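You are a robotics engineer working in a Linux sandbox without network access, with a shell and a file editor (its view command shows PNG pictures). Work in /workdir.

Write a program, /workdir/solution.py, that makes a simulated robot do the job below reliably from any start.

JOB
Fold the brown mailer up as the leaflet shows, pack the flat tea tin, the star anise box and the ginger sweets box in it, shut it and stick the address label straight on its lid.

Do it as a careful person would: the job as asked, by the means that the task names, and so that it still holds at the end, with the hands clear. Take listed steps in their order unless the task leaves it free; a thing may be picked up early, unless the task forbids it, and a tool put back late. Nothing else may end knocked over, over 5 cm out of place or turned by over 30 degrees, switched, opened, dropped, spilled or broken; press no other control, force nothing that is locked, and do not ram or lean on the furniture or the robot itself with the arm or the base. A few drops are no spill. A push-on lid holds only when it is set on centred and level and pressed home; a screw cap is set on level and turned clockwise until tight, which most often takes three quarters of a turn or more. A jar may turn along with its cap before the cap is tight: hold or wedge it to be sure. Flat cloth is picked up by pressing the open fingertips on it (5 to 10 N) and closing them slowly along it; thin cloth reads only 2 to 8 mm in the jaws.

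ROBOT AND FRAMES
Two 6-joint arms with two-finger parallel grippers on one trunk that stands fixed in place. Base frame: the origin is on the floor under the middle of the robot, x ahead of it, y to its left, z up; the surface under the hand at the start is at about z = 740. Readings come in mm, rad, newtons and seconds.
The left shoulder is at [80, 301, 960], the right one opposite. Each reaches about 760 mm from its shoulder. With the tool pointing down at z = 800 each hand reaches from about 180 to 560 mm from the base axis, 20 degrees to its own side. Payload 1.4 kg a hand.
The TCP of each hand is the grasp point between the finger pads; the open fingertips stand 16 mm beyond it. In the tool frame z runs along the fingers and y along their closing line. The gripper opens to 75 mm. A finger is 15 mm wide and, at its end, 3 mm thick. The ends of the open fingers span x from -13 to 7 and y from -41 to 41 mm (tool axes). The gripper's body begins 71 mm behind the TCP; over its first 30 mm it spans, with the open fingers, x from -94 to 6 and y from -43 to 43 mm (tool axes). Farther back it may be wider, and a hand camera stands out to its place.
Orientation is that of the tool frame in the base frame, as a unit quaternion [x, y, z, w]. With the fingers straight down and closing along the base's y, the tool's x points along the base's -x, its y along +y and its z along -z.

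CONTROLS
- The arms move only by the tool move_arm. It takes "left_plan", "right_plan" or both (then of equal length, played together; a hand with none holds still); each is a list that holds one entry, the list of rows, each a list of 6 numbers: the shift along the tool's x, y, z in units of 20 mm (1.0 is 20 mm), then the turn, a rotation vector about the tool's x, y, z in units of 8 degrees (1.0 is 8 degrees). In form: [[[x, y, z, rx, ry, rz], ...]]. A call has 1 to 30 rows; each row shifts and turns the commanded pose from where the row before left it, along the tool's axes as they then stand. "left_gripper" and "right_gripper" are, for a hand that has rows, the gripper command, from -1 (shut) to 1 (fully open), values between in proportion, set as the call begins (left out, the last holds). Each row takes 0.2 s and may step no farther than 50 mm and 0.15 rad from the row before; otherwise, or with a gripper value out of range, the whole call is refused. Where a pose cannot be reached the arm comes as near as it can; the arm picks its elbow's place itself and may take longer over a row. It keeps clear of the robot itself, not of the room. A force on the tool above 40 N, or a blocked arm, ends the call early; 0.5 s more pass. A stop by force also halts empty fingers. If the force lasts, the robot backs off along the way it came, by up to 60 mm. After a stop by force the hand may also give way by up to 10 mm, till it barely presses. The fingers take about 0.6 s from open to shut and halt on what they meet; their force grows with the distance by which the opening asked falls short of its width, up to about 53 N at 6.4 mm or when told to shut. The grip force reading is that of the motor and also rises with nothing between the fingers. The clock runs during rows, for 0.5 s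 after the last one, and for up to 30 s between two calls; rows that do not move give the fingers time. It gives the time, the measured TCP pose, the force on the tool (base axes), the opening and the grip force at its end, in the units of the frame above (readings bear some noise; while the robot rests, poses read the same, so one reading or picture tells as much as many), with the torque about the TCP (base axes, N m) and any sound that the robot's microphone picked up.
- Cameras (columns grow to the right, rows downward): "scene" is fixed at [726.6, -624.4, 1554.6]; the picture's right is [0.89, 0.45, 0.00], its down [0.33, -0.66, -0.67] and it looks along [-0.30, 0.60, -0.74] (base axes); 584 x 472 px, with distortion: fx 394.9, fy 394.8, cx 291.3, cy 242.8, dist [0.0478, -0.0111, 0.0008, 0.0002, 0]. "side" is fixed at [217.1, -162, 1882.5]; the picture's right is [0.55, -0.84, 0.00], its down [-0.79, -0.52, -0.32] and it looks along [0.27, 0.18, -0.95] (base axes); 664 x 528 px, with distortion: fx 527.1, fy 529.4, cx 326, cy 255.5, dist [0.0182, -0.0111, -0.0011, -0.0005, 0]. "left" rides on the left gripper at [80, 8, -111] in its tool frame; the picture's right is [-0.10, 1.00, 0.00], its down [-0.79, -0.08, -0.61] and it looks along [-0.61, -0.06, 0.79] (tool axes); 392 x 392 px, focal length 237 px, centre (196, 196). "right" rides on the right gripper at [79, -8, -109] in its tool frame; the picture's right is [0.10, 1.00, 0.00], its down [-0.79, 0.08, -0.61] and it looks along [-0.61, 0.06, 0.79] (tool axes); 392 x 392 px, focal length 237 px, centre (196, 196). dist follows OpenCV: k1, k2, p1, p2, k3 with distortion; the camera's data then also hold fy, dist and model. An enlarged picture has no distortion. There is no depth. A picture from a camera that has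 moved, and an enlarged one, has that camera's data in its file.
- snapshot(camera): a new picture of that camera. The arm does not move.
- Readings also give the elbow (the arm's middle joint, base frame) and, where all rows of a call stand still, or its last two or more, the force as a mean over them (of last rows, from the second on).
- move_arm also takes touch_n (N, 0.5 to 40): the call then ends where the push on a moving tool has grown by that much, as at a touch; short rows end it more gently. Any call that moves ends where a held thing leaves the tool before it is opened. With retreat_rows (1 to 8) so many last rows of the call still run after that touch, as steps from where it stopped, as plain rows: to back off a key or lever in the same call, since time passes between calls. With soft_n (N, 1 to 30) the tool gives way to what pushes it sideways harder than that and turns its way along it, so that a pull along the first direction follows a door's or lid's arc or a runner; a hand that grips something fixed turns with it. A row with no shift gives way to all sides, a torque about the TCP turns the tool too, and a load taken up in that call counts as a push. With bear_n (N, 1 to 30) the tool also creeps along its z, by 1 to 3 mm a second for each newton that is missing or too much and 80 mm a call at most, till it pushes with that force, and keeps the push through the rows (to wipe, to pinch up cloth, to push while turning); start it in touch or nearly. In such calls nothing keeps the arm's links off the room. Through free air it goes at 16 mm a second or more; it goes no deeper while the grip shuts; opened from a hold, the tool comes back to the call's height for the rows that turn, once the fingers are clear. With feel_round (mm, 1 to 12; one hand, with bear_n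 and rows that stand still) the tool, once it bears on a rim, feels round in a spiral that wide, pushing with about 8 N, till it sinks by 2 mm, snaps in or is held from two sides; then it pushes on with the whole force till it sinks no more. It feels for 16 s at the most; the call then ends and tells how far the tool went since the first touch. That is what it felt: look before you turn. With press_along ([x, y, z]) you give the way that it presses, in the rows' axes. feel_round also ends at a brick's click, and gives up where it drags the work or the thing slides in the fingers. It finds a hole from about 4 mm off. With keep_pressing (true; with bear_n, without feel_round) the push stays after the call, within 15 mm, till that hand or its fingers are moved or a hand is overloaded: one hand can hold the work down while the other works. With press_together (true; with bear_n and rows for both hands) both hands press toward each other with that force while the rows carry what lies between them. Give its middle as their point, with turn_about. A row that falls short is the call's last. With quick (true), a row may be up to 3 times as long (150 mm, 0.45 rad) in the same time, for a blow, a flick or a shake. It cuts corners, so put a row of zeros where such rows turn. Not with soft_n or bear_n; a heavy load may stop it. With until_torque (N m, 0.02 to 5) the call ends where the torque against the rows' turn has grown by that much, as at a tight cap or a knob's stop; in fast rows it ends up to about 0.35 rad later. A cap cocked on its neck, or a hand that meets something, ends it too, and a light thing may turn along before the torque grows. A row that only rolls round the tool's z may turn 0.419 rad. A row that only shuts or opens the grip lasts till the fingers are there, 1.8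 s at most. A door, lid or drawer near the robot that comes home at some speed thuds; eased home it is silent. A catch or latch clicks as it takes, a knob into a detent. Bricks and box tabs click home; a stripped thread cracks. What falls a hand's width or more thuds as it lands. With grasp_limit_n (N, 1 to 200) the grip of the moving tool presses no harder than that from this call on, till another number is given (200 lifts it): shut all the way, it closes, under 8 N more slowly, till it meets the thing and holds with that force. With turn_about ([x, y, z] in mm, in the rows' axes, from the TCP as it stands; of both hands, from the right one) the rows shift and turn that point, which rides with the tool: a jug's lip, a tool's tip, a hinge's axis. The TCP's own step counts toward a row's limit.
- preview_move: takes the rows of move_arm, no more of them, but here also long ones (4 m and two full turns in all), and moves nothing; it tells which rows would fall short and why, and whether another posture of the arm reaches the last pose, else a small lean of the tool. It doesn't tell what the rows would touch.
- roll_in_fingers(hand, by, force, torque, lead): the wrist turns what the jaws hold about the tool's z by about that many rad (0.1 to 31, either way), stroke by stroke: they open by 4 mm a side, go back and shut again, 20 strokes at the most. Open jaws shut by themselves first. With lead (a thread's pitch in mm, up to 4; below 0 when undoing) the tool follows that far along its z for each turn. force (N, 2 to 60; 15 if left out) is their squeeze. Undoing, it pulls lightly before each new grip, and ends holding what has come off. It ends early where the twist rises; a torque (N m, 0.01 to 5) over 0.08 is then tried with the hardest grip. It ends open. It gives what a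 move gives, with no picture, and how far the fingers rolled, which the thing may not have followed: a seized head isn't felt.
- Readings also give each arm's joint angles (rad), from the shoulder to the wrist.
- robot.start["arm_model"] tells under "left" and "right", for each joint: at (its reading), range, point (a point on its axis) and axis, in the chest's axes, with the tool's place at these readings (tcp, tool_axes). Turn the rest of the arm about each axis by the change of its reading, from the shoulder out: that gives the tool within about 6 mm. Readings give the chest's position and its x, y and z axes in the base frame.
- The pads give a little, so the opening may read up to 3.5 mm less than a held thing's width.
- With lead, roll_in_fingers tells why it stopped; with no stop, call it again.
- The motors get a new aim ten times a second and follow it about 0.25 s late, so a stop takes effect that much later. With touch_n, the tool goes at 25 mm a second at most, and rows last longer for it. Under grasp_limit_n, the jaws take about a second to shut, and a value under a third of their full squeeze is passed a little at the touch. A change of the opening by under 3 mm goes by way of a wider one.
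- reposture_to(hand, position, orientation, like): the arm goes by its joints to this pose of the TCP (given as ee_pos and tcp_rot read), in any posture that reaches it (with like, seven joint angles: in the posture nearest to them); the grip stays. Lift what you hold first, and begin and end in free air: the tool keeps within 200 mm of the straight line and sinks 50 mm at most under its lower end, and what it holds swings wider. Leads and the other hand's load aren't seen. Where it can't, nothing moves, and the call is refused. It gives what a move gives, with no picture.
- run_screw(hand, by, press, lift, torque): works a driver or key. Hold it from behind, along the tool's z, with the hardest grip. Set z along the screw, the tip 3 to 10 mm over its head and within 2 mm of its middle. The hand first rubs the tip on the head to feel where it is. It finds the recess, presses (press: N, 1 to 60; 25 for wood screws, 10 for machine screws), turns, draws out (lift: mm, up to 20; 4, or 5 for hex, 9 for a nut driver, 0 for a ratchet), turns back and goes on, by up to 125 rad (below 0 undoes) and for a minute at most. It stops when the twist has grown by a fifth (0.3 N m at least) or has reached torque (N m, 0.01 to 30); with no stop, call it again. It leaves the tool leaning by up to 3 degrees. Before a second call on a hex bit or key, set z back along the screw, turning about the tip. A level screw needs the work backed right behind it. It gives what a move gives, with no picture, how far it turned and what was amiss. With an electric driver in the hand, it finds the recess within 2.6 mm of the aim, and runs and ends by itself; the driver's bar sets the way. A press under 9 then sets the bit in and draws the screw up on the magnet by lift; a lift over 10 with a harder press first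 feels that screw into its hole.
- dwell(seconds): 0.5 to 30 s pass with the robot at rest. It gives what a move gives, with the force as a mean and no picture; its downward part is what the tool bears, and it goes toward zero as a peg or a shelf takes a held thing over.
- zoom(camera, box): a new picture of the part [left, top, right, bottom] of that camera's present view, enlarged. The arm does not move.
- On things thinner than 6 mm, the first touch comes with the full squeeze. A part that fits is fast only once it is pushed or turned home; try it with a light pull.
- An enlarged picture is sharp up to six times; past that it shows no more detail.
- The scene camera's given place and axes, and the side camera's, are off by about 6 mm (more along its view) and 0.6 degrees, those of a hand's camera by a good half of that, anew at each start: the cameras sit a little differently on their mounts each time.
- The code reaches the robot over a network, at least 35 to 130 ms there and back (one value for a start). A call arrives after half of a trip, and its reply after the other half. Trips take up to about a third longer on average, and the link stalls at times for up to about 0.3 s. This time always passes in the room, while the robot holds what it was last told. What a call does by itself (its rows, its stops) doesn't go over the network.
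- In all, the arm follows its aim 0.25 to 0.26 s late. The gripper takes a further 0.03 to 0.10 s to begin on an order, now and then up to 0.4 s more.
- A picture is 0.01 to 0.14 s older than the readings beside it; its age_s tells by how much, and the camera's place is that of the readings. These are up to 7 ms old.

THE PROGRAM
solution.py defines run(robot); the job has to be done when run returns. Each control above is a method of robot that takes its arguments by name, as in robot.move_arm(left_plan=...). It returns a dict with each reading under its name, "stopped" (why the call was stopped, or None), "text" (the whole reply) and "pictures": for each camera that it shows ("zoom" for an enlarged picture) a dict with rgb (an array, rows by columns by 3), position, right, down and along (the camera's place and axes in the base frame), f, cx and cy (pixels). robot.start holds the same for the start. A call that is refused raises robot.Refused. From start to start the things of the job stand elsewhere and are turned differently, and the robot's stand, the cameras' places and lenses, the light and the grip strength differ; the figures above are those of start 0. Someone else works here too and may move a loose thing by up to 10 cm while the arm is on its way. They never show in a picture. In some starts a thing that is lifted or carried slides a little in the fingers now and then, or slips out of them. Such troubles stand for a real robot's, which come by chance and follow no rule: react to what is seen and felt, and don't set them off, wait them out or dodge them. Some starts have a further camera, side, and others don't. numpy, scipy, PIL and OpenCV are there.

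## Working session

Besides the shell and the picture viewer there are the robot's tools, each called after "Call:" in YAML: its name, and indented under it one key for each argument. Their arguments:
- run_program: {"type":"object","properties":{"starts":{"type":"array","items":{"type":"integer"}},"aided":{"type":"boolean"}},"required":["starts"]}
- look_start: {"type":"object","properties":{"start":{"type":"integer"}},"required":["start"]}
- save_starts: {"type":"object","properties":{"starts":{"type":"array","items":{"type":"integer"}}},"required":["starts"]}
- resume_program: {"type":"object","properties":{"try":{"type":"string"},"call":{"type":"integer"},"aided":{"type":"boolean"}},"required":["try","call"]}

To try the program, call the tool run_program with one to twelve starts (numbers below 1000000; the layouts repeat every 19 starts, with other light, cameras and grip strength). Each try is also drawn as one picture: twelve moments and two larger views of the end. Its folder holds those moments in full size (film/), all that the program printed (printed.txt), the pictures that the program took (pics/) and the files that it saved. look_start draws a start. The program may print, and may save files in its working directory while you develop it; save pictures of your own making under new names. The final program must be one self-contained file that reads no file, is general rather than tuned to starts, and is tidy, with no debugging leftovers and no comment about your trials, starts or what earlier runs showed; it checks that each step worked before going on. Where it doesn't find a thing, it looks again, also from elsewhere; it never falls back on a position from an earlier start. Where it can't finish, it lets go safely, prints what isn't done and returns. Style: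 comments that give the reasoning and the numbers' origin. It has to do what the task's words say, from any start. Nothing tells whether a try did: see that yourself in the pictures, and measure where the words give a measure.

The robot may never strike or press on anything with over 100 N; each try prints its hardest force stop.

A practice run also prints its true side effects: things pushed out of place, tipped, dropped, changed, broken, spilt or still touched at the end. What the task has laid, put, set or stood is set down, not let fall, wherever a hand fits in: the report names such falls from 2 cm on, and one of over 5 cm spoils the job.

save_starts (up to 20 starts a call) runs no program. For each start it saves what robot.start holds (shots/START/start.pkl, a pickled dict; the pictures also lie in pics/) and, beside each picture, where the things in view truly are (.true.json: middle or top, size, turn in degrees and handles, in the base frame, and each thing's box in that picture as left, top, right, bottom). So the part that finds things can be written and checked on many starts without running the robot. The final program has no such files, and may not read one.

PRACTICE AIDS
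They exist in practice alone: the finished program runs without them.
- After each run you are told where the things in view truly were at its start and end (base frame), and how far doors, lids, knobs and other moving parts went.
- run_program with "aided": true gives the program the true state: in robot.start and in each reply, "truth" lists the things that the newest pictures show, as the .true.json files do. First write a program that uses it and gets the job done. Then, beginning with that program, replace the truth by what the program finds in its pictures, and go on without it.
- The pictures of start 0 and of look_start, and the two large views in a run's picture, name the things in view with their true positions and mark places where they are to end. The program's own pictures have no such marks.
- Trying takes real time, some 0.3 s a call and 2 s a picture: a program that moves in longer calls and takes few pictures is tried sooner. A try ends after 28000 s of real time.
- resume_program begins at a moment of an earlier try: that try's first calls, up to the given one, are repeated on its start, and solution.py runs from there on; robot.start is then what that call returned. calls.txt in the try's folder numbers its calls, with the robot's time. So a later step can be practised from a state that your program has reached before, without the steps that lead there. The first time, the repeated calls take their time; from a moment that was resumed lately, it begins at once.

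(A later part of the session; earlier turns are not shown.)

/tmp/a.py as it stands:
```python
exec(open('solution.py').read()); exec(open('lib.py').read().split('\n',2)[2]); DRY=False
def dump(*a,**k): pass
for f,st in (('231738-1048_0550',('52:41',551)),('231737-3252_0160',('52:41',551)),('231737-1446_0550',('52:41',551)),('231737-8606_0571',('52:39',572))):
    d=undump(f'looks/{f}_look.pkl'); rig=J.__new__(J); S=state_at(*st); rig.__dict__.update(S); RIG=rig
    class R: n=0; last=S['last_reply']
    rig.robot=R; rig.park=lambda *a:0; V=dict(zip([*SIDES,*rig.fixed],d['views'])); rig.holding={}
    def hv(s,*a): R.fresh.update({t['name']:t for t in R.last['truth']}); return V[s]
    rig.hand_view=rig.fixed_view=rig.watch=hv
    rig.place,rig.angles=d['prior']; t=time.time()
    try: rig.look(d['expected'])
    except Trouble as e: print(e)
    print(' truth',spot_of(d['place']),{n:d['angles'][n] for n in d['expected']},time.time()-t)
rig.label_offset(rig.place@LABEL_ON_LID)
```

```bash
cd /workdir && cat src/00_head.py src/10_geom.py src/20_mailer.py exp/dev.py exp/a.py
```

```text
import itertools

import cv2
import numpy as np
from scipy import ndimage
from scipy.optimize import least_squares
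from scipy.spatial import cKDTree
from scipy.spatial.transform import Rotation

X, Y, Z = np.eye(3)


# ---------------------------------------------------------------- poses (4 x 4 matrices, mm and degrees)

def unit(v):
    v = np.asarray(v, float)
    return v / np.linalg.norm(v)


def pose(position=(0, 0, 0), axes=np.eye(3)):
    T = np.zeros(np.broadcast_shapes(np.shape(position)[:-1], np.shape(axes)[:-2]) + (4, 4))
    T[..., :3, :3], T[..., :3, 3], T[..., 3, 3] = axes, position, 1
    return T


def spin(k, angles):
    """Rotations about the k-th axis by an array of angles (rad)."""
    R = np.zeros(np.shape(angles) + (3, 3))
    i, j = (k + 1) % 3, (k + 2) % 3
    R[..., k, k], R[..., i, i], R[..., j, i] = 1, np.cos(angles), np.sin(angles)
    R[..., j, j], R[..., i, j] = R[..., i, i], -R[..., j, i]
    return R


def turn(axis, degrees, about=(0, 0, 0)):
    R = cv2.Rodrigues(unit(axis) * np.radians(degrees))[0]
    return pose(np.asarray(about, float) - R @ about, R)


def twist(v):
    """The pose of a shift v[:3] (mm) and a rotation vector v[3:] (rad)."""
    return pose(v[:3], cv2.Rodrigues(np.array(v[3:6], float))[0])


def inverse(T):
    return pose(-T[:3, :3].T @ T[:3, 3], T[:3, :3].T)


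def apply(T, points):
    return np.asarray(points, float) @ T[:3, :3].T + T[:3, 3]


def rotvec(R):
    return Rotation.from_matrix(R[:3, :3]).as_rotvec()


def heading(v):
    return np.degrees(np.arctan2(v[1], v[0]))


def toward(degrees, rise=0.0):
    """The unit vector with this heading that rises by so many degrees."""
    a, e = np.radians([degrees, rise])
    return np.array([np.cos(a) * np.cos(e), np.sin(a) * np.cos(e), np.sin(e)])


def wrap(degrees, period=360):
    return (degrees + period / 2) % period - period / 2


def level_pose(x, y, z, yaw):
    return pose((x, y, z)) @ turn(Z, yaw)


def spot_of(T):
    return np.array([*T[:2, 3], heading(T[:3, 0])])


def blend(A, B, t):
    D = inverse(A) @ B
    return A @ twist(t * np.r_[D[:3, 3], rotvec(D)])


def gap(A, B):
    """How far apart two poses are: mm, degrees."""
    D = inverse(A) @ B
    return np.linalg.norm(D[:3, 3]), np.degrees(np.linalg.norm(rotvec(D)))


def within(A, B, mm, degrees):
    return max(np.divide(gap(A, B), (mm, degrees))) < 1


# ---------------------------------------------------------------- the arm's linkage
# Lengths and ranges are those of robot.start["arm_model"]. The angles here are: swing about z, three
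# pitches, the wrist's lean and its roll; the left and the right arm read them with mirrored signs.

UPPER_ARM, FOREARM, WRIST_LINK, ELBOW_CRANK = 264.0, 252.23, 74.0, 0.2402
WRIST_TO_TCP = np.array([44.0, 0.0, 166.3])
SHOULDER_OUT, SHOULDER_Z = 20.0, 960.0
ARM_BASE = {"left": np.array([60.0, 300.0, 0.0]), "right": np.array([60.0, -300.0, 0.0])}
JOINT_LOW = np.array([-2.58, -1.536, 0.035, -1.536, -1.536, -2.059])
JOINT_HIGH = np.array([2.58, 2.059, 3.054, 1.536, 1.536, 2.059])
STRAIGHT_DOWN = np.diag([-1.0, 1.0, -1.0])


def linkage(side, q):
    """The tool's pose, and a point and the axis of each joint, for one set of joint angles or many."""
    swung = spin(2, q[..., 0])
    upper = swung @ spin(1, q[..., 1])
    fore = upper @ spin(1, q[..., 2] - ELBOW_CRANK)
    pitched = fore @ spin(1, q[..., 3] + ELBOW_CRANK - np.pi)
    R = pitched @ spin(0, q[..., 4]) @ spin(2, q[..., 5]) @ STRAIGHT_DOWN
    links = [SHOULDER_Z * swung[..., 2], SHOULDER_OUT * swung[..., 0], UPPER_ARM * upper[..., 2],
             FOREARM * fore[..., 2], -WRIST_LINK * pitched[..., 2], 0 * R[..., 2]]
    points = ARM_BASE[side] + np.cumsum(np.stack(links, -2), -2)
    axes = np.stack([swung[..., 2]] + 3 * [swung[..., 1]] + [pitched[..., 0], -R[..., 2]], -2)
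    return pose(points[..., 5, :] + R @ WRIST_TO_TCP, R), points, axes


def joints_for(side, T):
    """The joint angles for tool poses, and the least room (degrees) that a joint has left; below 0 it is out of reach."""
    x, y, z = np.moveaxis(T[..., :3, 3] - T[..., :3, :3] @ WRIST_TO_TCP - ARM_BASE[side], -1, 0)
    swing = np.arctan2(y, x)
    M = spin(2, -swing) @ T[..., :3, :3] @ STRAIGHT_DOWN
    pitch, roll = np.arctan2(M[..., 0, 2], M[..., 2, 2]), np.arctan2(M[..., 1, 0], M[..., 1, 1])
    lean = -np.arcsin(np.clip(M[..., 1, 2], -1, 1))
    r = np.hypot(x, y) - SHOULDER_OUT + WRIST_LINK * np.sin(pitch)
    h = z - SHOULDER_Z + WRIST_LINK * np.cos(pitch)
    cosine = (r * r + h * h - UPPER_ARM ** 2 - FOREARM ** 2) / (2 * UPPER_ARM * FOREARM)
    bend = np.arccos(np.clip(cosine, -1, 1))
    shoulder = np.pi / 2 - np.arctan2(h, r) - np.arctan2(FOREARM * np.sin(bend), UPPER_ARM + FOREARM * np.cos(bend))
    elbow = bend + ELBOW_CRANK
    q = np.stack([swing, shoulder, elbow, pitch + np.pi - shoulder - elbow, lean, roll], -1)
    stretch = bend - 0.15 - 3 * np.maximum(cosine - 1, 0)
    return q, np.degrees(np.minimum(np.minimum(q - JOINT_LOW, JOINT_HIGH - q).min(-1), stretch))


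# ---------------------------------------------------------------- the mailer
# Its frame: the origin lies on the table under the middle of the floor panel, x runs to the right wall,
# y to the back wall. Outlines and creases are measured on an enlarged picture of the flat blank.

TABLE_Z = 740.0
CARD = 2.8


def both_halves(half):
    return half + [(-x, y) for x, y in half[::-1] if x]


def cut_blank():
    """Each panel by name: its parent, a point on its crease, the crease's axis and its outline."""
    panels = {
        "floor": (None, None, None, both_halves([(93.3, -59.1), (93.3, 59.1)])),
        "front": ("floor", (0, -59.1), -X, both_halves(
            [(0, -117), (5.5, -118.5), (9.5, -122.5), (11, -127.9), (90.5, -127.9), (90.5, -59.1)])),
        "back": ("floor", (0, 59.1), X, both_halves([(90.5, 59.1), (90.5, 128.3)])),
        "lid": ("back", (0, 128.3), X, both_halves([(82.7, 128.3), (82.7, 242.8)])),
        "flap": ("lid", (0, 242.8), X, both_halves(
            [(77.3, 242.8), (77.3, 283.5), (75.6, 291.9), (70.9, 299.1), (63.7, 303.8), (55.3, 305.5)])),
    }
    ear = [(90.5, 62.3), (141, 62.3), (144.5, 65.7), (144.5, 110.2), (120, 123.9), (90.5, 126)]
    for s, side in ((1, "right"), (-1, "left")):
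        for name, parent, crease, outline in (
                ("front ear", "front", 90.0, [(x, -y) for x, y in ear[::-1]]),
                ("back ear", "back", 90.0, ear),
                ("wall", "floor", 93.3, [(93.3, -60.5), (162.5, -60.5), (162.5, 60.5), (93.3, 60.5)]),
                ("rim", side + " wall", 162.5, [(162.5, -56.5), (169.1, -56.3), (169.1, 56.3), (162.5, 56.5)]),
                ("liner", side + " rim", 169.1, [(169.1, -56.3), (235.7, -53.7), (235.7, 53.7), (169.1, 56.3)]),
                ("wing", "lid", 81.4, [(82.7, 130.6), (92, 132), (102, 136), (112, 142.5), (121.5, 151.5),
                                       (131, 163), (141.7, 179.5), (141.7, 215.3), (82.7, 236.3)])):
            panels[side + " " + name] = (parent, (s * crease, 0), -s * Y, [(s * x, y) for x, y in outline[::s]])
    return panels


PANELS = cut_blank()


def folded(angles):
    """For each panel the move from its place in the flat blank to its place at these crease angles."""
    moves = {"floor": np.eye(4)}
    for name, (parent, crease, axis, _) in PANELS.items():
        if parent:
            moves[name] = moves[parent] @ turn(axis, angles.get(name, 0.0), (*crease, CARD / 2))
    return moves


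def depth_in(panel, spot):
    return cv2.pointPolygonTest(np.array(PANELS[panel][3], np.float32), (float(spot[0]), float(spot[1])), True)


def panel_at(spot):
    return max(PANELS, key=lambda name: depth_in(name, spot))


def panel_rims(spacing):
    """Points along all the panels' outlines in the flat blank, their outward normals and their panels' numbers."""
    rims = []
    for k, (*_, outline) in enumerate(PANELS.values()):
        corners = np.c_[outline, np.zeros(len(outline))]
        for a, b in zip(corners, np.roll(corners, -1, 0)):
            n = int(round(np.linalg.norm(b - a) / spacing))
            rims += [(a + (i + 0.5) / n * (b - a), unit(np.cross(b - a, Z)), k) for i in range(n)]
    return [np.array(column) for column in zip(*rims)]


def cut_edges():
    """Points along the flat blank's cut edge, on its upper face, and their outward normals."""
    points, normals, _ = panel_rims(4.0)
    free = np.array([max(depth_in(name, p + d * n) for name in PANELS for d in (1, 8)) < 0 for p, n in zip(points, normals)])
    at_tab = (abs(points[:, 0]) > 235) & (abs(abs(points[:, 1]) - 31) < 14)
    return points[free & ~at_tab] + CARD * Z, normals[free & ~at_tab]


BLANK_EDGE = cut_edges()
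PRESS_SPOTS = np.array([(x, y) for name in PANELS for x in range(-225, 226, 15) for y in range(-120, 300, 15)
                        if depth_in(name, (x, y)) > 16], float)

# ======== development harness
import sys,traceback,pickle,time,os,glob,io,itertools
np.set_printoptions(suppress=True,precision=1,linewidth=200)
NAMES={'front wall':'front','back wall':'back','lid':'lid','tuck flap':'flap'}
for s_ in('left','right'): NAMES.update({s_+' outer wall':s_+' wall',s_+' wall top':s_+' rim',s_+' inner wall':s_+' liner',s_+' lid wing':s_+' wing',s_+' front ear':s_+' front ear',s_+' back ear':s_+' back ear'})
DRY=False; VARIANT=0; RIG=None; QUIET={'scan'}; PEEK=set(); ANG={}
class Spy:
    """logs calls; keeps the last truth"""
    def __init__(s,robot): s._r=robot; s.start=robot.start; s.Refused=robot.Refused; s.last=robot.start; s.n=0; s.t=robot.start.get('time',0); s.hook=None; s.seen=[]; s.fresh={}; s.things={t['name']:t for t in robot.start.get('truth',[])}
    def __getattr__(s,name):
        def f(**kw):
            if s.hook: s.hook()
            r=getattr(s._r,name)(**kw); s.n+=1
            s.seen=r.get('truth',[]); s.fresh.update({t['name']:t for t in s.seen if name in('snapshot','zoom')}); s.things.update({t['name']:t for t in s.seen})
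            if 'left_ee_pos' in r and name not in('snapshot','zoom'):
                s.last=r; s.t=r['time']; ANG.update(truth(RIG)[1])
                ex=[l for l in r['text'].split('\n') if l and not l.startswith(('left_','right_','chest','time','stops so far')) and 'joints allow' not in l]
                if ex: print(f'  #{s.n}',' | '.join(ex).replace(' (the readings are from after the stop); the commanded pose is now the measured one','')[:200])
            return r
        return f
def truth(rig):
    ang={};B=None
    for t in rig.robot.last.get('truth',[]):
        if t['name']=='brown mailer': B=t
        elif t['name'][13:] in NAMES: ang[NAMES[t['name'][13:]]]=t['now']
    return B,ang
def thing(rig,name): return next((t for t in rig.robot.last.get('truth',[]) if name in t['name']),None)
def true_place(rig):
    t,ang=truth(rig); F=folded(ang)
    if t is None: return inverse(rig.offset)@rig.place
    P=[(np.zeros(2),t['centre'][:2])]
    for u in rig.robot.last['truth']:
        n=NAMES.get(u['name'][13:])
        if n:
            p=PANELS[n][0]; ok=True
            while p!='floor': ok&=p in ang; p=PANELS[p][0]
            if ok: P.append((apply(F[n],(*PANELS[n][1],1.4))[:2]+(apply(F[n],[0,{'ear':94.3*(-1 if 'front' in n else 1),'ing':184.3}.get(n[-3:],0),0])-apply(F[n],[0,0,0]))[:2],u['pivot'][:2]))
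    a=np.array([p[0] for p in P]);b=np.array([p[1] for p in P])
    r=least_squares(lambda x:np.r_[(apply(level_pose(x[0],x[1],0,x[2]),np.c_[a,0*a[:,0]])[:,:2]-b).ravel(),wrap(x[2]-t['yaw'])],[*t['centre'][:2],t['yaw']])
    return level_pose(r.x[0],r.x[1],740,r.x[2])
def short(n): return ''.join(w[0].upper() for w in n.split()[:-1])+n.split()[-1]
def fmt(v): return ','.join('%.0f'%x for x in v)
TOLD={}
def tell(rig,label='',side=None,full=False):
    if DRY or rig.place is None: return
    t,ang=truth(rig); s=f'#{rig.robot.n} {label}:'
    if t:
        b=f" box {fmt(t['centre'])} y{t['yaw']:.0f}"+(f" tilt{t['tilt']}" if t['tilt'] else '')
        if full or b.replace('742','741')!=TOLD.get('box'): s+=b
        TOLD['box']=b.replace('742','741')
    for n,a in sorted(ANG.items()):
        if abs(a-(0 if full else TOLD.get(n,0)))>=1: s+=f' {short(n)}={a:.0f}'; TOLD[n]=a
    for h in ([side] if isinstance(side,str) else side or []):
        a=rig.arms[h]; B=inverse(rig.place)
        s+=f' |{h[0]} tip {fmt(apply(B@a.pose,TIP))} err {fmt(apply(B@a.pose,TIP)-apply(B@a.goal,TIP))} F {fmt(B[:3,:3]@a.force)}'+(f' op {a.opening}' if a.opening else '')
    print(s)
def stance(T):
    z=T[:3,2]; hd=heading(z); dip=np.degrees(np.arcsin(-z[2])); A=aimed((0,0,0),hd,dip)
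    return '%.0f/%.0f/%.0f'%(hd,dip,np.degrees(np.arctan2(T[:3,0]@A[:3,1],T[:3,0]@A[:3,0])))
def note(label,*a):
    if label in PEEK and not DRY: peek(RIG)
    if label in QUIET: return
    if label=='path': print('   ',' '.join(k for k,_ in itertools.groupby(map(stance,a[0]))),*([] if max(a[3])<3 else ['WHY',why(a[1],a[0][np.argmax(a[3])],RIG.obstacles(a[1],*a[2][np.argmax(a[3])]),*a[4:])]))
    elif label=='tracked': tracked(RIG,*a)
    elif label=='views': dump(RIG,a[0],a[1])
    elif label=='learn': RIG.__dict__.setdefault('learnt',[]).append('%s%.0f/%.1f'%(a[0][0],*a[1]))
    elif label=='found':
        t=RIG.robot.things.get({'feeder':'address label','leaflet':'mailer leaflet'}.get(a[0],a[0])); T=inverse(RIG.offset)@a[1]; e=np.r_[(T@(LEAFLET_SHEET if a[0]=='leaflet' else np.eye(4)))[:2,3],heading(T[:3,0])]
        if t: e-=[*t['centre'][:2],t['yaw']]; e[2]=wrap(e[2],LOOKS[a[0]].period)
        print('    found',a[0][:6],'err' if t else 'at',fmt(e),'sh',fmt(a[2]*100))
    elif label=='plan':
        if max(a[2])>1.5: print('   ',a[0][0],a[1],'cost max %.1f at %d, mean %.1f'%(max(a[2]),np.argmax(a[2]),np.mean(a[2])))
    elif len(a)==1 and isinstance(a[0],(str,tuple)) and (a[0] in SIDES or a[0]==SIDES): tell(RIG,label,a[0])
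    else: print('   ',label,*a)
def zoom_at(rig,name,P,rad):
    v=rig.fixed[name]; u=v.project(P); w=v.K[0,0]*rad/np.linalg.norm(P-v.camera[:3,3]); W,H=v.size
    return rig.robot.zoom(camera=name,box=[float(np.clip(x,0,m)) for x,m in zip([u[0]-w*1.24,u[1]-w,u[0]+w*1.24,u[1]+w],[W,H,W,H])])
def peek(rig,p=(0,20,70),rad=200,cams=('scene',)):
    for c in cams: zoom_at(rig,c,apply(rig.place,p),rad)
def key(r): return '%.1f_%s_%s'%(r['time'],'_'.join('%.0f'%x for x in r['left_ee_pos']),'_'.join('%.0f'%x for x in r['right_ee_pos']))
def freeze(o):
    if isinstance(o,dict): return {k:freeze(v) for k,v in o.items()}
    if isinstance(o,(list,tuple)): return type(o)(map(freeze,o))
    if type(o).__name__ in('Arm','View','Prism'): return {'__c':type(o).__name__,**freeze({k:v for k,v in o.__dict__.items() if k not in('rgb','tones')})}
    return o
def thaw(o):
    if isinstance(o,dict):
        d={k:thaw(v) for k,v in o.items()}
        if '__c' not in d: return d
        c=globals()[d.pop('__c')]; x=c.__new__(c); x.__dict__.update(d); return x
    if isinstance(o,(list,tuple)): return type(o)(map(thaw,o))
    return o
def begin(robot,cls):
    global RIG
    spy=Spy(robot); RIG=rig=cls(spy); rig.resumed=False; rig.tag=time.strftime('%d%H%M')+'-%04d'%(abs(int(np.sum(robot.start['pictures']['scene']['position'])*10))%10000 if 'scene' in robot.start.get('pictures',{}) else 0)
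    if robot.start.get('time',1)>0:
        r=robot.start; want=np.r_[r['time']*3,r['left_ee_pos'],r['right_ee_pos']]
        fs=glob.glob('/workdir/state/%d.*.pkl'%(r['time']-.45))+glob.glob('/workdir/state/%d.*.pkl'%(r['time']+.45))
        fs=sorted(fs or glob.glob('/workdir/state/*.pkl'),key=os.path.getmtime)[::-1]
        d=[np.abs(np.array([float(x) for x in os.path.basename(f)[:-4].split('_')])*[3,1,1,1,1,1,1]-want).max() for f in fs]
        n,st=pickle.load(open(fs[int(np.argmin(d))],'rb')); spy.n=n
        if min(d)>1: print('resumed at call',n,'time',r['time'],'mismatch %.1f'%min(d))
        st=thaw(st); ANG.update(st.pop('ANG')); TOLD.update(ANG); st.pop('last_reply'); rig.__dict__.update(st); rig.resumed=True
    done=set()
    def hook(force=False):
        k=key(spy.last)
        if DRY or spy.last is robot.start or (k in done and not force): return
        done.add(k)
        st=freeze({k:v for k,v in rig.__dict__.items() if k not in('robot','heard')})
        st['last_reply']={k:v for k,v in spy.last.items() if k!='text'}; st['ANG']=ANG; pickle.dump((spy.n,st),open(f'/workdir/state/{k}.pkl','wb'))
    spy.hook=hook
    return rig
def mark(rig,label='mark'):
    rig.call('dwell',seconds=0.5); rig.robot.hook(); tell(rig,'== '+label+' t=%.0f'%rig.robot.t,full=label=='end')
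def aimed(tip,hd,dip,roll=0): return hand(tip,toward(hd,-dip),toward(hd,90-dip))@turn(Z,roll,TIP)
LOOKN=[0]
def dump(rig,kind,views,**more):
    if DRY: return
    os.makedirs('/workdir/looks',exist_ok=True)
    vs=[{'K':v.K,'camera':v.camera,'given':v.given,'png':cv2.imencode('.png',np.clip(v.rgb*.8,0,255).astype(np.uint8))[1],'mask':np.packbits(np.isnan(v.tones[...,0]))} for v in views]
    pickle.dump({'views':vs,'table':rig.table_seen,'things':rig.things,**more},open(f'/workdir/looks/{rig.tag}_{rig.robot.n:04d}_{kind}.pkl','wb'))
def undump(f):
    d=pickle.load(open(f,'rb')); V=[]
    for s in d['views']:
        v=View.__new__(View); v.K,v.camera,v.given=s['K'],s['camera'],s['given']; v.rgb=cv2.imdecode(s['png'],1).astype(np.float32)/.8
        v.size=np.array(v.rgb.shape[1::-1]); v.tones=tones(cv2.GaussianBlur(v.rgb,(0,0),.7)); v.tones[np.unpackbits(s['mask'])[:v.rgb.size//3].reshape(v.rgb.shape[:2])>0]=np.nan; V.append(v)
    d['views']=V; return d
class Aided:
    offset=np.eye(4)
    def find_blank(self):
        super().find_blank()
        if 'brown mailer' not in self.robot.things: return
        self.robot.last['truth']=list(self.robot.things.values())
        self.offset=self.place@inverse(true_place(self)); print('offset',fmt((self.place-true_place(self))[:2,3]),'%.1f'%heading(self.offset[:3,0]))
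    def pinch(self,side): return super().pinch(side) or DRY
    def look(self,expected={},lying='floor'):
        if DRY:
            flat=self.place@folded(self.angles)[lying]; self.angles={**self.angles,**expected}; self.place=laid(spot_of(flat),self.angles,lying)
            return self.park(*[h for h in SIDES if h not in self.holding])
        self.robot.fresh={}; self.who=sys._getframe(1).f_code.co_name
        super().look(expected,lying)
def tracked(rig,views,spot,angles,share,lying,expected,guess):
    s=f'#{rig.robot.n} look {rig.who[:6]}: {fmt(spot)} sh {share*100:.0f}'; r=rig.robot; ang={}; P=None
    if 'brown mailer' in r.fresh:
        r.last['truth']=list({**{t['name']:t for t in r.last['truth']},**r.fresh}.values()); t,ang=truth(rig); ANG.update(ang); TOLD.update(ang); P=rig.offset@true_place(rig)
        e=spot_of(inverse(P)@laid(spot,{},'floor'))
        if abs(e).max()>1.5 and lying=='floor': s+=' ERR '+fmt(e)
        if t['tilt']: s+=f" tilt{t['tilt']}"
    for n,a in angles.items():
        off=n in ang and abs(ang[n]-a)>4
        if n in expected or abs(a-rig.angles[n])>4 or (off and abs(ang[n]-a)>7): s+=f' {short(n)}={a:.0f}'+(f'/{ang[n]:.0f}' if off else '')
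    print(s); dump(rig,'look',views,prior=(laid(guess,{},'floor'),{**rig.angles,**expected}),expected=expected,place=laid(spot,{},'floor') if P is None else P,angles={**angles,**ang},fresh=list(ang),tilt=0,holding=[],who=rig.who,lying=lying)
def why(side,T,obstacles,opening=0):
    m,r=arm_balls(side,T,opening); s=f'{stance(T)} room {RIG.arms[side].joints(T)[1]:.0f} q {fmt(np.degrees(RIG.arms[side].joints(T)[0]))} own {own_clearance(side,RIG.arms[side].joints(T)[0]):.0f}'
    for n,o in obstacles.items():
        c=o.distance(m)-r; i=np.argmin(np.where(c<0,c,c/ELBOW_ROOM))
        if c[i]<0.5*ELBOW_ROOM[i]: s+=f' | {n} {c[i]:.0f}@'+(fmt(HAND_BALLS[i,[0,2]]) if i<len(HAND_BALLS) else f'arm{i-len(HAND_BALLS)}')
    return s
class J(Aided,Job): pass
STEPS='get_bearings lay_out raise_walls turn_ears_in fold_left fold_right pack_goods shut stick_label'.split()
TAIL=4
def run(robot):
    if DRY: return go(robot)
    out=sys.stdout; sys.stdout=open('log.txt','w',buffering=1); t0=time.time()
    try: go(robot)
    except Exception: print(traceback.format_exc()[-900:])
    sys.stdout=out; L=open('log.txt').read().split('\n'); print('\n'.join(L[:1]+L[1:][-TAIL:]),'real %.0f cpu %.0f'%(time.time()-t0,time.process_time()))
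def go(robot,first=None,last='stick_label'):
    rig=begin(robot,J); QUIET.update(['under','path','lag','pry','push','up','set','lid','drawn','fixed'])
    print('tag',rig.tag)
    for s in STEPS[STEPS.index(first or getattr(rig,'next',STEPS[0])):STEPS.index(last)+1]:
        try: getattr(rig,s)()
        except Trouble as e: print('TROUBLE',s,e,[f.name for f in traceback.extract_tb(e.__traceback__)][2:]); break
        rig.next=(STEPS+[None])[STEPS.index(s)+1]; mark(rig,s)
    mark(rig,'end')
```

```bash
cd /workdir && cat src/30_vision.py src/35_things.py src/40_arm.py src/45_room.py
```

```text
# ---------------------------------------------------------------- pictures

class View:
    """A picture without lens distortion, and the pose of its camera (x right, y down, z ahead)."""

    def __init__(self, picture, gains=1.0):
        self.K = np.array([[picture["f"], 0, picture["cx"] - 0.5],
                           [0, picture.get("fy", picture["f"]), picture["cy"] - 0.5], [0, 0, 1.0]])
        self.rgb = np.asarray(np.multiply(picture["rgb"], gains), np.float32)
        if picture.get("dist") is not None:
            self.rgb = cv2.undistort(self.rgb, self.K, np.array(picture["dist"], float))
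        self.size = np.array(self.rgb.shape[1::-1])
        self.tones = tones(cv2.GaussianBlur(self.rgb, (0, 0), 0.7))
        axes = np.c_[picture["right"], picture["down"], picture["along"]]
        self.given = pose(picture["position"], Rotation.from_matrix(axes).as_matrix())
        self.camera = self.given

    def project(self, points, camera=None):
        M = self.K @ inverse(self.camera if camera is None else camera)[:3]
        u, v, w = M[:, :3] @ np.reshape(points, (-1, 3)).T + M[:, 3:]
        return np.where(w > 1, np.array([u, v]) / np.maximum(w, 1), -999).T.reshape(np.shape(points)[:-1] + (2,))

    def rays(self, pixels):
        pixels = np.asarray(pixels, float)
        local = np.concatenate([(pixels - self.K[:2, 2]) / np.diag(self.K)[:2], np.ones_like(pixels[..., :1])], -1)
        return local @ self.camera[:3, :3].T / np.linalg.norm(local, axis=-1, keepdims=True)

    def sample(self, pixels):
        """The colours at a 2-D array of pixels; black outside the picture."""
        return cv2.remap(self.rgb, np.clip(pixels, -9, 9999).astype(np.float32), None, cv2.INTER_LINEAR)

    def tones_at(self, pixels):
        """Brightness, warmth and tint at a 2-D array of pixels; not a number where the picture doesn't show them."""
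        return np.moveaxis(cv2.remap(self.tones, np.clip(pixels, -9, 9999).astype(np.float32), None, cv2.INTER_LINEAR,
                                     borderValue=3 * [np.nan]), -1, 0)

    def hide(self, middles, radii):
        """Blot out what these balls cover."""
        columns, rows = self.size
        rays = self.rays(np.stack(np.meshgrid(np.arange(1.5, columns + 2, 4), np.arange(1.5, rows + 2, 4)), -1))
        away = middles - self.camera[:3, 3]
        tangents = np.sum(away ** 2, 1) - radii ** 2
        # The balls round a hand's own camera are left out.
        covered = (rays @ away[tangents > 1600].T > np.sqrt(tangents[tangents > 1600])).any(-1)
        covered = ndimage.binary_dilation(covered)
        self.tones[np.kron(covered, np.ones((4, 4), bool))[:rows, :columns]] = np.nan


def tones(rgb):
    """Brightness, warmth (red over blue) and tint (green over the other two) as logarithms.

    A shadow changes only the first, and a camera's cast adds the same to all things.
    """
    r, g, b = np.moveaxis(np.log(rgb + 4), -1, 0)
    return np.stack([(r + g + b) / 3, r - b, g - (r + b) / 2], -1)


def ramp(value, none, full):
    return np.clip((value - none) / (full - none), 0, 1)


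def card_on_table(view, points, normals, camera, reach):
    """Seek the step from card to table across each model edge point, up to reach pixels off.

    Returns the pixels found, the edges' normals in the picture and which of them are clear steps.
    """
    at = view.project(points, camera)
    along = view.project(points + np.cross(Z, normals), camera) - at
    across = np.c_[along[:, 1], -along[:, 0]] / (np.linalg.norm(along, axis=1, keepdims=True) + 1e-9)
    across *= np.sign(np.sum(across * (view.project(points + normals, camera) - at), 1, keepdims=True))
    pad = 10
    offsets = np.arange(-2 * reach - pad, 2 * reach + pad + 1) * 0.5
    rgb = view.sample(at[:, None] + across[:, None] * offsets[:, None])
    warm = tones(ndimage.uniform_filter1d(rgb, 3, axis=1))[..., 1]
    inner, outer = warm[:, :-2 * pad], warm[:, 2 * pad:]
    # Red less most of blue is near zero both on the table and on the card's dark cut face.
    brown = rgb[..., 0] - 0.8 * rgb[..., 2]
    fall = -ndimage.gaussian_filter1d(brown, 1.5, axis=1, order=1)
    score = np.where((inner > 0.22) & (outer < 0.1) & (inner - outer > 0.5), fall[:, pad:-pad], 0)
    best = pad + np.argmax(score * (1 - 0.3 * abs(offsets[pad:-pad]) / reach), 1)
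    a, b, c = (fall[np.arange(len(at)), best + k] for k in (-1, 0, 1))
    found = (score.max(1) > 1) & (b >= a) & (b >= c)
    shift = offsets[best] + 0.25 * (c - a) / np.maximum(2 * b - a - c, 1e-6)
    return at + across * np.where(found, shift, 0)[:, None], across, found


def camera_from_blank(view, camera, reaches):
    """Refine a camera's pose in the flat blank's frame. Returns it with its information matrix, or None."""
    points, normals = BLANK_EDGE
    for reach in reaches:
        pixels, across, found = card_on_table(view, points, normals, camera, reach)
        if found.sum() < 60:
            return None

        def misfit(v):
            off = np.sum((view.project(points[found], camera @ twist(v)) - pixels[found]) * across[found], 1)
            return np.r_[off, 0.02 * reach * v * [1, 1, 1, 100, 100, 100]]

        fit = least_squares(misfit, np.zeros(6), loss="cauchy", f_scale=reach / 5, x_scale=[1, 1, 1, .005, .005, .005])
        camera = camera @ twist(fit.x)
    close = abs(fit.fun[:-6]) < 0.3 * reaches[-1]
    if close.sum() < max(80, 0.8 * len(close)):
        return None
    # Neighbouring edge points err alike, so each counts as good to half a pixel only.
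    jacobian = fit.jac[:-6][close] / 0.5
    return camera, jacobian.T @ jacobian


# ---------------------------------------------------------------- finding things by their outlines

class Look:
    """How a thing shows: points on its upper rim, their outward normals, how deep its sides go, and a test of
    the tones just inside and just outside the rim. The thing's frame lies on the table."""

    def __init__(self, points, normals, depth, test, size, period=360):
        self.points, self.normals, self.depth, self.test = points, normals, depth, test
        self.size, self.period = size, period
        self.per_mm = np.degrees(1 / np.linalg.norm(points[:, :2], axis=1).mean())

    def rim(self, view):
        return self.points, self.normals

    def match(self, view, spots, yaw, z, width, shares, most):
        """For each spot, how much of the rim passes the test when sampled at these shares of a width to either side."""
        points, normals = self.rim(view)
        R, stride = spin(2, np.radians(yaw)), 1 + len(points) // most
        rim, normals = points[::stride] @ R.T + np.c_[spots, np.full(len(spots), z)][:, None], normals[::stride] @ R.T
        # A side that faces the camera is part of the thing's outline down to its foot.
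        rim[..., 2] -= self.depth * (np.einsum("ijk,jk->ij", view.camera[:3, 3] - rim, normals) > 0)
        pixels = view.project(rim)
        across = view.project(rim + width * normals) - pixels
        # Colours bleed over some three pixels.
        across *= np.maximum(1, 3 / (np.hypot(across[..., :1], across[..., 1:]) + 1e-9))
        return np.mean([np.nan_to_num(self.test(view.tones_at(pixels - s * across), view.tones_at(pixels + s * across))).mean(1)
                        for s in shares], 0)

    def refine(self, views, x, y, yaw, z=TABLE_Z):
        """Climb to the best match. Returns its pose, and the share of the rim that each view shows there."""
        around = np.array([(i, j) for i in range(-2, 3) for j in range(-2, 3)])
        for step in np.geomspace(self.size / 3, 0.3, 7):
            spots, yaws = (x, y) + step * around, yaw + step * self.per_mm * np.arange(-2, 3)
            shares = np.array([[self.match(view, spots, a, z, 2.5 * step, (0.3, 0.65, 1), 120) for a in yaws] for view in views])
            i, j = np.unravel_index(shares.sum(0).argmax(), shares.shape[1:])
            (x, y), yaw = spots[j], yaws[i]
        return level_pose(x, y, z, yaw), shares[:, i, j]

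    def seek(self, views, low, high, yaws=None, z=TABLE_Z):
        """Search a stretch of the table, and refine the three likeliest places."""
        spots = np.stack(np.meshgrid(*(np.arange(a, b + 1, self.size) for a, b in zip(low, high))), -1).reshape(-1, 2)
        yaws = np.arange(*(yaws or (0, self.period)), self.size * self.per_mm)
        # A first pass at three turns thins the spots out.
        for tried, keep in ((yaws[len(yaws) // 6::len(yaws) // 3], 500), (yaws, None)):
            shares = np.array([sum(self.match(view, spots, a, z, self.size, [0.7], 40) for view in views) for a in tried])
            order = np.argsort(-shares.max(0))[:keep]
            spots, shares = spots[order], shares[:, order]
        found = []
        for _ in range(3):
            i, j = np.unravel_index(shares.argmax(), shares.shape)
            found.append(self.refine(views, *spots[j], yaws[i], z))
            shares[np.ix_(abs(wrap(yaws - yaws[i], self.period)) < 40, np.linalg.norm(spots - spots[j], axis=1) < 3 * self.size)] = 0
        return max(found, key=lambda f: f[1].sum())


def rectangle(width, length, T, spacing=6.0):
    """Points along a rectangle that lies round the origin of T, and their outward normals."""
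    sides = [(s * a / 2 * n + t * b * np.cross(Z, n), s * n) for n, a, b in ((X, width, length), (Y, length, width))
             for s in (1, -1) for t in np.linspace(-0.42, 0.42, int(b / spacing))]
    points, normals = map(np.array, zip(*sides))
    return apply(T, points), normals @ T[:3, :3].T


def card_edge(inner, outer):
    return ramp(inner[1] - outer[1], 0.3, 0.65) * ramp(abs(inner[2] - 0.06), 0.2, 0.12)


def feeder_edge(inner, outer):
    return ramp(inner[0] - outer[0], 0.1, 0.7) * ramp(abs(inner[1] - 0.13), 0.3, 0.2) * ramp(np.hypot(outer[1], 2 * outer[2]), 0.5, 0.35)


def paper_edge(inner, outer):
    return ramp(inner[0] - outer[0], 0.05, 0.25) * ramp(abs(inner[1] - 0.15), 0.27, 0.17) * ramp(abs(outer[1] - inner[1]), 0.06, 0.16)


def leaflet_edge(inner, outer):
    return ramp(inner[1] - outer[1], 0.08, 0.22) * ramp(inner[1], 0.42, 0.32) * ramp(inner[0] - outer[0], -0.1, 0.25)


def colour_edge(hue, vivid):
    """A test for the rim of a thing of this hue (degrees from warm toward green) that lies at least this far from grey.

    Sheen and overexposure bleach a top and turn its hue by up to 17 degrees.
    """
    def strength(tone):
        u, v = tone[1] - 0.13, 2.5 * tone[2]
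        return ramp(np.hypot(u, v), 0.45 * vivid, vivid) * ramp(abs(np.degrees(np.arctan2(v, u)) - hue), 27, 17)

    return lambda inner, outer: np.maximum(strength(inner) - strength(outer), 0)


# Width, length and height. A good's frame lies under the middle of its base, with y along its length.
GOODS = {"star anise box": np.array([46.0, 75.0, 16.0]), "ginger sweets box": np.array([48.0, 80.0, 16.0]),
         "flat tea tin": np.array([52.0, 85.0, 17.0])}
GOOD_COLOURS = {"star anise box": (-45, 0.85), "ginger sweets box": (48, 0.9), "flat tea tin": (98, 0.5)}
# The label's frame lies at its middle, with y toward the end that still sticks to the feeder.
LABEL_SIZE, LABEL_ON_FEEDER = (60.0, 90.0), pose(75 * Z)
# The leaflet's frame lies at the middle of its lower edge, with y toward its back.
LEAFLET_SHEET = turn(X, 61) @ pose(151 * Y)

LOOKS = {"blank": Look(*BLANK_EDGE, 0, card_edge, 22),
         "feeder": Look(*rectangle(*LABEL_SIZE, LABEL_ON_FEEDER), 0, feeder_edge, 10),
         "label": Look(*rectangle(*LABEL_SIZE, np.eye(4)), 0, paper_edge, 8),
         "leaflet": Look(*rectangle(420, 302, LEAFLET_SHEET, 15), 0, leaflet_edge, 20),
         **{name: Look(*rectangle(w, n, pose(h * Z)), h, colour_edge(*GOOD_COLOURS[name]), 9, 180) for name, (w, n, h) in GOODS.items()}}


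# ---------------------------------------------------------------- where a hand truly is

TIP = np.array([2.0, 0.0, 16.0])
# N m per rad, from how far each joint trails its aim under a known force.
JOINT_STIFFNESS = np.array([300.0, 400.0, 250.0, 22.0, 18.0, 10.0])


def gravity_torques(T, points, axes):
    """The torque (N m) of the arm's own weight at each joint, from rough masses of its links."""
    masses = np.array([0.0, 1.5, 1.0, 0.5, 0.4, 0.55])[:, None]
    p = np.moveaxis(points, -2, 0)
    centres = np.stack([p[0], (p[1] + p[2]) / 2, (p[2] + p[3]) / 2, 0.3 * p[3] + 0.7 * p[4] + 50 * axes[..., 4, :],
                        p[4], T[..., :3, :] @ (-44, 0, -95, 1)], -2)
    beyond = np.triu(np.ones((6, 6)))
    levers = beyond @ (masses * centres) - (beyond @ masses) * points
    return 9.81e-3 * (levers[..., 0] * axes[..., 1] - levers[..., 1] * axes[..., 0])


def pressing(side, T, force):
    """The pose to aim at so that the soft joints leave the tool at T and its tip pushes with this force."""
    q = joints_for(side, T)[0]
    there, points, axes = linkage(side, q)
    torques = np.sum(axes * np.cross(apply(T, TIP) - points, force), 1) / 1000
    return linkage(side, q + torques / JOINT_STIFFNESS)[0] @ inverse(there) @ T


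class Arm:
    """One arm: the pose that it was last told, and a model of how its true pose differs from its readings."""

    # The model's terms with their usual size and spread: zero errors of the joints, their give per N m,
    # their play, shift and tilt of the arm's base, shift and turn of the camera on its mount.
    USUAL = np.r_[np.zeros(6), np.radians([0, .02, .02, .25, .25, 0, 0, 0, 0, .15, .08, 0]), np.zeros(11)]
    SPREAD = np.r_[np.radians([1.5, 1.2, 1.2, 2.5, 2.5, 2.5, 0, .05, .08, .25, .25, 0, 0, .03, .03, .15, .1, 0]),
                   10, 10, 6, np.radians([1.2, 1.5]), 3, 3, 4, np.radians([.4, .4, .4])]
    # What play is left over from one picture to the next, mostly at the two joints that gravity doesn't load.
    PLAY = np.radians([.07, .02, .02, .05, .08, .15])

    def __init__(self, side, reply):
        self.side = side
        self.forget()
        self.take(reply)
        # The rows of a move are steps from the last commanded pose, which is not told and so has to be tracked.
        self.aim, self.astray = self.read, True
        self.mount = inverse(self.read) @ View(reply["pictures"][side]).given if side in reply.get("pictures", {}) else None

    def forget(self):
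        self.terms, self.sightings = self.USUAL.copy(), []

    def take(self, reply):
        self.read = pose(reply[self.side + "_ee_pos"], Rotation.from_quat(reply[self.side + "_tcp_rot"]).as_matrix())
        self.opening = reply[self.side + "_opening"]
        self.force = np.array(reply[self.side + "_force"])

    def base(self, terms):
        foot = ARM_BASE[self.side] + SHOULDER_Z * Z
        return pose(foot) @ twist(np.r_[terms[18:23], 0]) @ pose(-foot)

    def joint_errors(self, q, terms):
        load = gravity_torques(*linkage(self.side, q))
        return terms[:6] + terms[6:12] * load + terms[12:18] * np.tanh(load / 0.05)

    def true_of(self, read, terms=None):
        terms = self.terms if terms is None else terms
        q = joints_for(self.side, read)[0]
        # The last factor restores what the linkage can't, for a pose just out of its reach.
        return (self.base(terms) @ linkage(self.side, q + self.joint_errors(q + terms[:6], terms))[0]
                @ np.linalg.inv(linkage(self.side, q)[0]) @ read)

    def joints(self, T):
        """The joint readings that put the tool truly at T, and the least room (degrees) that they leave."""
        q, room = joints_for(self.side, inverse(self.base(self.terms)) @ T)
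        q = q - self.joint_errors(q, self.terms)
        return q, np.minimum(room, np.degrees(np.minimum(q - JOINT_LOW, JOINT_HIGH - q).min(-1)))

    def read_of(self, T):
        return linkage(self.side, self.joints(T)[0])[0]

    @property
    def pose(self):
        return self.true_of(self.read)

    @property
    def goal(self):
        return self.true_of(self.aim)

    def camera(self, read=None, terms=None):
        terms = self.terms if terms is None else terms
        return self.true_of(self.read if read is None else read, terms) @ self.mount @ twist(terms[23:])

    def learn(self, camera, information):
        """Refit the model, given one more true pose of the camera."""
        _, points, axes = linkage(self.side, joints_for(self.side, self.read)[0])
        play = np.c_[np.cross(axes, camera[:3, 3] - points) @ camera[:3, :3], axes @ camera[:3, :3]].T * self.PLAY
        noise = np.linalg.inv(information) + play @ play.T + np.diag([.1, .1, .1, 3e-4, 3e-4, 3e-4]) ** 2
        self.sightings.append((self.read, inverse(camera), np.linalg.inv(np.linalg.cholesky(noise))))
        reads, seen, weights = map(np.array, zip(*self.sightings))

        def misfit(x):
            D = seen @ self.camera(reads, self.USUAL + self.SPREAD * x)
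            offs = np.c_[D[:, :3, 3], Rotation.from_matrix(D[:, :3, :3]).as_rotvec()]
            return np.r_[(weights @ offs[..., None]).ravel(), x]

        first = (self.terms - self.USUAL) / np.maximum(self.SPREAD, 1e-12)
        fit = least_squares(misfit, first, loss="soft_l1", f_scale=2.5, max_nfev=12)
        self.terms = self.USUAL + self.SPREAD * fit.x
        return np.sqrt(np.mean(fit.fun[:-len(first)] ** 2))


# ---------------------------------------------------------------- keeping clear

def hand_balls():
    """The hand as balls (x, y, z, radius, share of the opening), from the figures given and pictures of it."""
    balls = []
    # A finger is a wedge of 15 degrees whose one edge runs straight while the other flares toward -x.
    for z, back in ((13.5, -3), (8, -8), (2, -13), (-6, -19), (-16, -27), (-28, -37), (-41, -52), (-54, -80)):
        r = max(2.5, 1.25 + 0.15 * (16 - z))
        for x in np.linspace(7 - r, back, int(np.ceil((7 - r - back) / (2.2 * r))) + 1):
            balls += [(x, s * (1.25 + 0.15 * (16 - z)), z, r, s / 2) for s in (1, -1)]
    balls += [(x, y, -80, 15, 0) for x in (-8, -32, -56, -80) for y in (-29, 0, 29)]
    balls += [(-44, 0, z, 32, 0) for z in (-112, -140, -166)] + [(-80, 0, -108, 18, 0)]
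    balls += [(x, 0, -111, 12, 0) for x in (0, 20, 40, 60)] + [(80, 0, -111, 24, 0)]
    return np.array(balls)


HAND_BALLS = hand_balls()
# So many balls come first that make up the fingers' ends, which may touch the work.
FINGER_ENDS = int((HAND_BALLS[:, 2] > -20).sum())
# The clearance that each ball would like: little at the fingertips, whose place is known best.
ELBOW_ROOM = np.r_[np.minimum(4 + 0.2 * (16 - HAND_BALLS[:, 2]), 20), [25] * 12]
# The skin of the shut fingers' ends.
FINGER_SKIN = np.array([(x, y, 16 - s) for s in np.arange(0, 40, 2.0) for x in np.linspace(-3 - 0.84 * s, 7, 3 + int(s / 10))
                        for y in (-2.6 - 0.27 * s, 2.6 + 0.27 * s)])


def arm_balls(side, T, opening):
    """Middles and radii of balls that cover the whole arm with its tool at T (one pose or many)."""
    _, p, axes = linkage(side, joints_for(side, T)[0])
    local = HAND_BALLS[:, :3] + np.outer(HAND_BALLS[:, 4] * opening, Y)
    hand = local @ np.swapaxes(T[..., :3, :3], -1, -2) + T[..., None, :3, 3]
    p, lean = np.moveaxis(p, -2, 0), axes[..., 4, :]
    wrist = [p[4] + 62 * lean, (p[3] + p[4]) / 2 + 40 * lean]
    links = [p[k] + t * (p[k + 1] - p[k]) for k in (1, 2) for t in (0.2, 0.4, 0.6, 0.8, 1.0)]
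    return np.concatenate([hand, np.stack(wrist + links, -2)], -2), np.r_[HAND_BALLS[:, 3], [40] * 12]


class Prism:
    """An obstacle: a convex outline in the frame T, between two heights."""

    def __init__(self, T, outline, low, high):
        self.frame, self.half = T @ pose((0, 0, (low + high) / 2)), (high - low) / 2
        self.outline = cv2.convexHull(np.array(outline, np.float32))[:, 0]
        edges = np.roll(self.outline, -1, 0) - self.outline
        self.normals = edges[:, ::-1] * (1, -1) / np.linalg.norm(edges, axis=1, keepdims=True)
        self.offsets = np.sum(self.normals * self.outline, 1)

    def distance(self, points):
        local = apply(inverse(self.frame), points.reshape(-1, 3)).T
        aside, above = (self.normals @ local[:2] - self.offsets[:, None]).max(0), abs(local[2]) - self.half
        outside = np.sqrt(np.maximum(aside, 0) ** 2 + np.maximum(above, 0) ** 2)
        return (outside + np.minimum(np.maximum(aside, above), 0)).reshape(points.shape[:-1])


class Balls:
    """An arm as an obstacle to the other one."""

    def __init__(self, middles, radii):
        self.groups = [(cKDTree(middles[radii == r]), r) for r in np.unique(radii[radii > 11.9])]
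        self.groups += [(cKDTree(middles[(radii > low) & (radii <= high)]), high - 1) for low, high in ((0, 5), (5, 11.9))]
        self.all = cKDTree(middles)

    def distance(self, points):
        distance = np.full(points.shape[:-1], 80.0)
        near = self.all.query(points, distance_upper_bound=120, eps=0.2)[0] < 120
        distance[near] = np.min([tree.query(points[near])[0] - r for tree, r in self.groups], 0)
        return distance


def block(T, low, high):
    return Prism(T, [(x, y) for x in (low[0], high[0]) for y in (low[1], high[1])], low[2], high[2])


def panel_prisms(place, angles):
    return {name: Prism(place @ move, PANELS[name][3], 0, CARD) for name, move in folded(angles).items()}


def own_clearance(side, q):
    """How far the arm is from where the robot, going by these joint readings, stops it.

    That is with the hand 70 mm off the axis of its shoulder or 50 off the upper arm's, or just within the slab's room.
    """
    (middles, radii), n = arm_balls(side, linkage(side, q)[0], 0), len(HAND_BALLS)
    hand, size = middles[..., n - 1::-4, :], radii[n - 1::-4]
    upper_arm = np.linalg.norm(hand[..., None, :] - middles[..., None, n + 2:n + 7, :], axis=-1).min(-1) - 50
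    shoulder = np.linalg.norm(hand - ARM_BASE[side] - np.minimum(hand[..., 2:], SHOULDER_Z) * Z, axis=-1) - 70
    return np.minimum((np.minimum(upper_arm, shoulder) - size).min(-1), (FURNITURE["slab"].distance(middles) - radii).min(-1) + 11)


def clearance(arm, T, opening, obstacles):
    middles, radii = arm_balls(arm.side, T, opening)
    return np.min([own_clearance(arm.side, arm.joints(T)[0])] + [(o.distance(middles) - radii).min(-1) for o in obstacles.values()], 0)


def strain(arm, poses, opening, obstacles, touching=()):
    """A cost for each pose: 0 with room all round, about 1 for each thing that it grazes, and far more for a clash."""
    q, room = arm.joints(poses)
    cost = np.where(room < 0, 1e4, 1.5 * np.maximum(1 - room / 22, 0) ** 2 + np.maximum(8 - room, 0) ** 2)
    middles, radii = arm_balls(arm.side, poses[room >= 0], opening)
    cost[room >= 0] += np.maximum(12 - own_clearance(arm.side, q[room >= 0]), 0)
    for name, obstacle in obstacles.items():
        clear = obstacle.distance(middles) - radii
        clear[:, :FINGER_ENDS] += 99 * (name in touching)
        near = np.clip(1 - clear / ELBOW_ROOM, 0, 1) ** 2
        cost[room >= 0] += 2 * near[:, FINGER_ENDS:].max(1) + near[:, :FINGER_ENDS].max(1) + np.maximum(-clear, 0).sum(1)
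    return cost


def stances():
    """Orientations of a hand about 14 degrees apart that point level or down, and the neighbours of each."""
    axes = [spin(2, a) @ spin(1, np.radians(90 + dip)) @ spin(2, np.radians(np.arange(0, 360, 15)))
            for dip in (90, 78, 66, 54, 43, 32, 21, 10)
            for a in np.linspace(0, 2 * np.pi, int(26 * np.cos(np.radians(dip))) + 1, endpoint=False)]
    axes = np.concatenate(axes)
    apart, neighbours = cKDTree(axes.reshape(-1, 9)).query(axes.reshape(-1, 9), 24)
    return axes, neighbours, np.degrees(apart / np.sqrt(2))


STANCES, NEIGHBOURS, APART = stances()

# The table, the slab that carries the arms and the mast on it, with the room that the robot keeps round them.
FURNITURE = {"table": block(np.eye(4), (-500, -2000, 0), (2000, 2000, TABLE_Z)),
             "slab": block(np.eye(4), (-70, -430, 810), (182, 430, 870)),
             "mast": block(np.eye(4), (-100, -60, 0), (40, 60, 1700))}


def obstacle(name, T):
    if name == "feeder":
        return block(T, (-56, -22, 0), (56, 94, 74))
    if name == "leaflet":
        # The easel is a triangle seen from its side.
        return Prism(T @ pose(axes=np.c_[Y, Z, X]), [(-8, 0), (146, 275), (240, 0)], -215, 215)
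    return block(T, GOODS[name] * (-0.5, -0.5, 0), GOODS[name] * (0.5, 0.5, 1))
```

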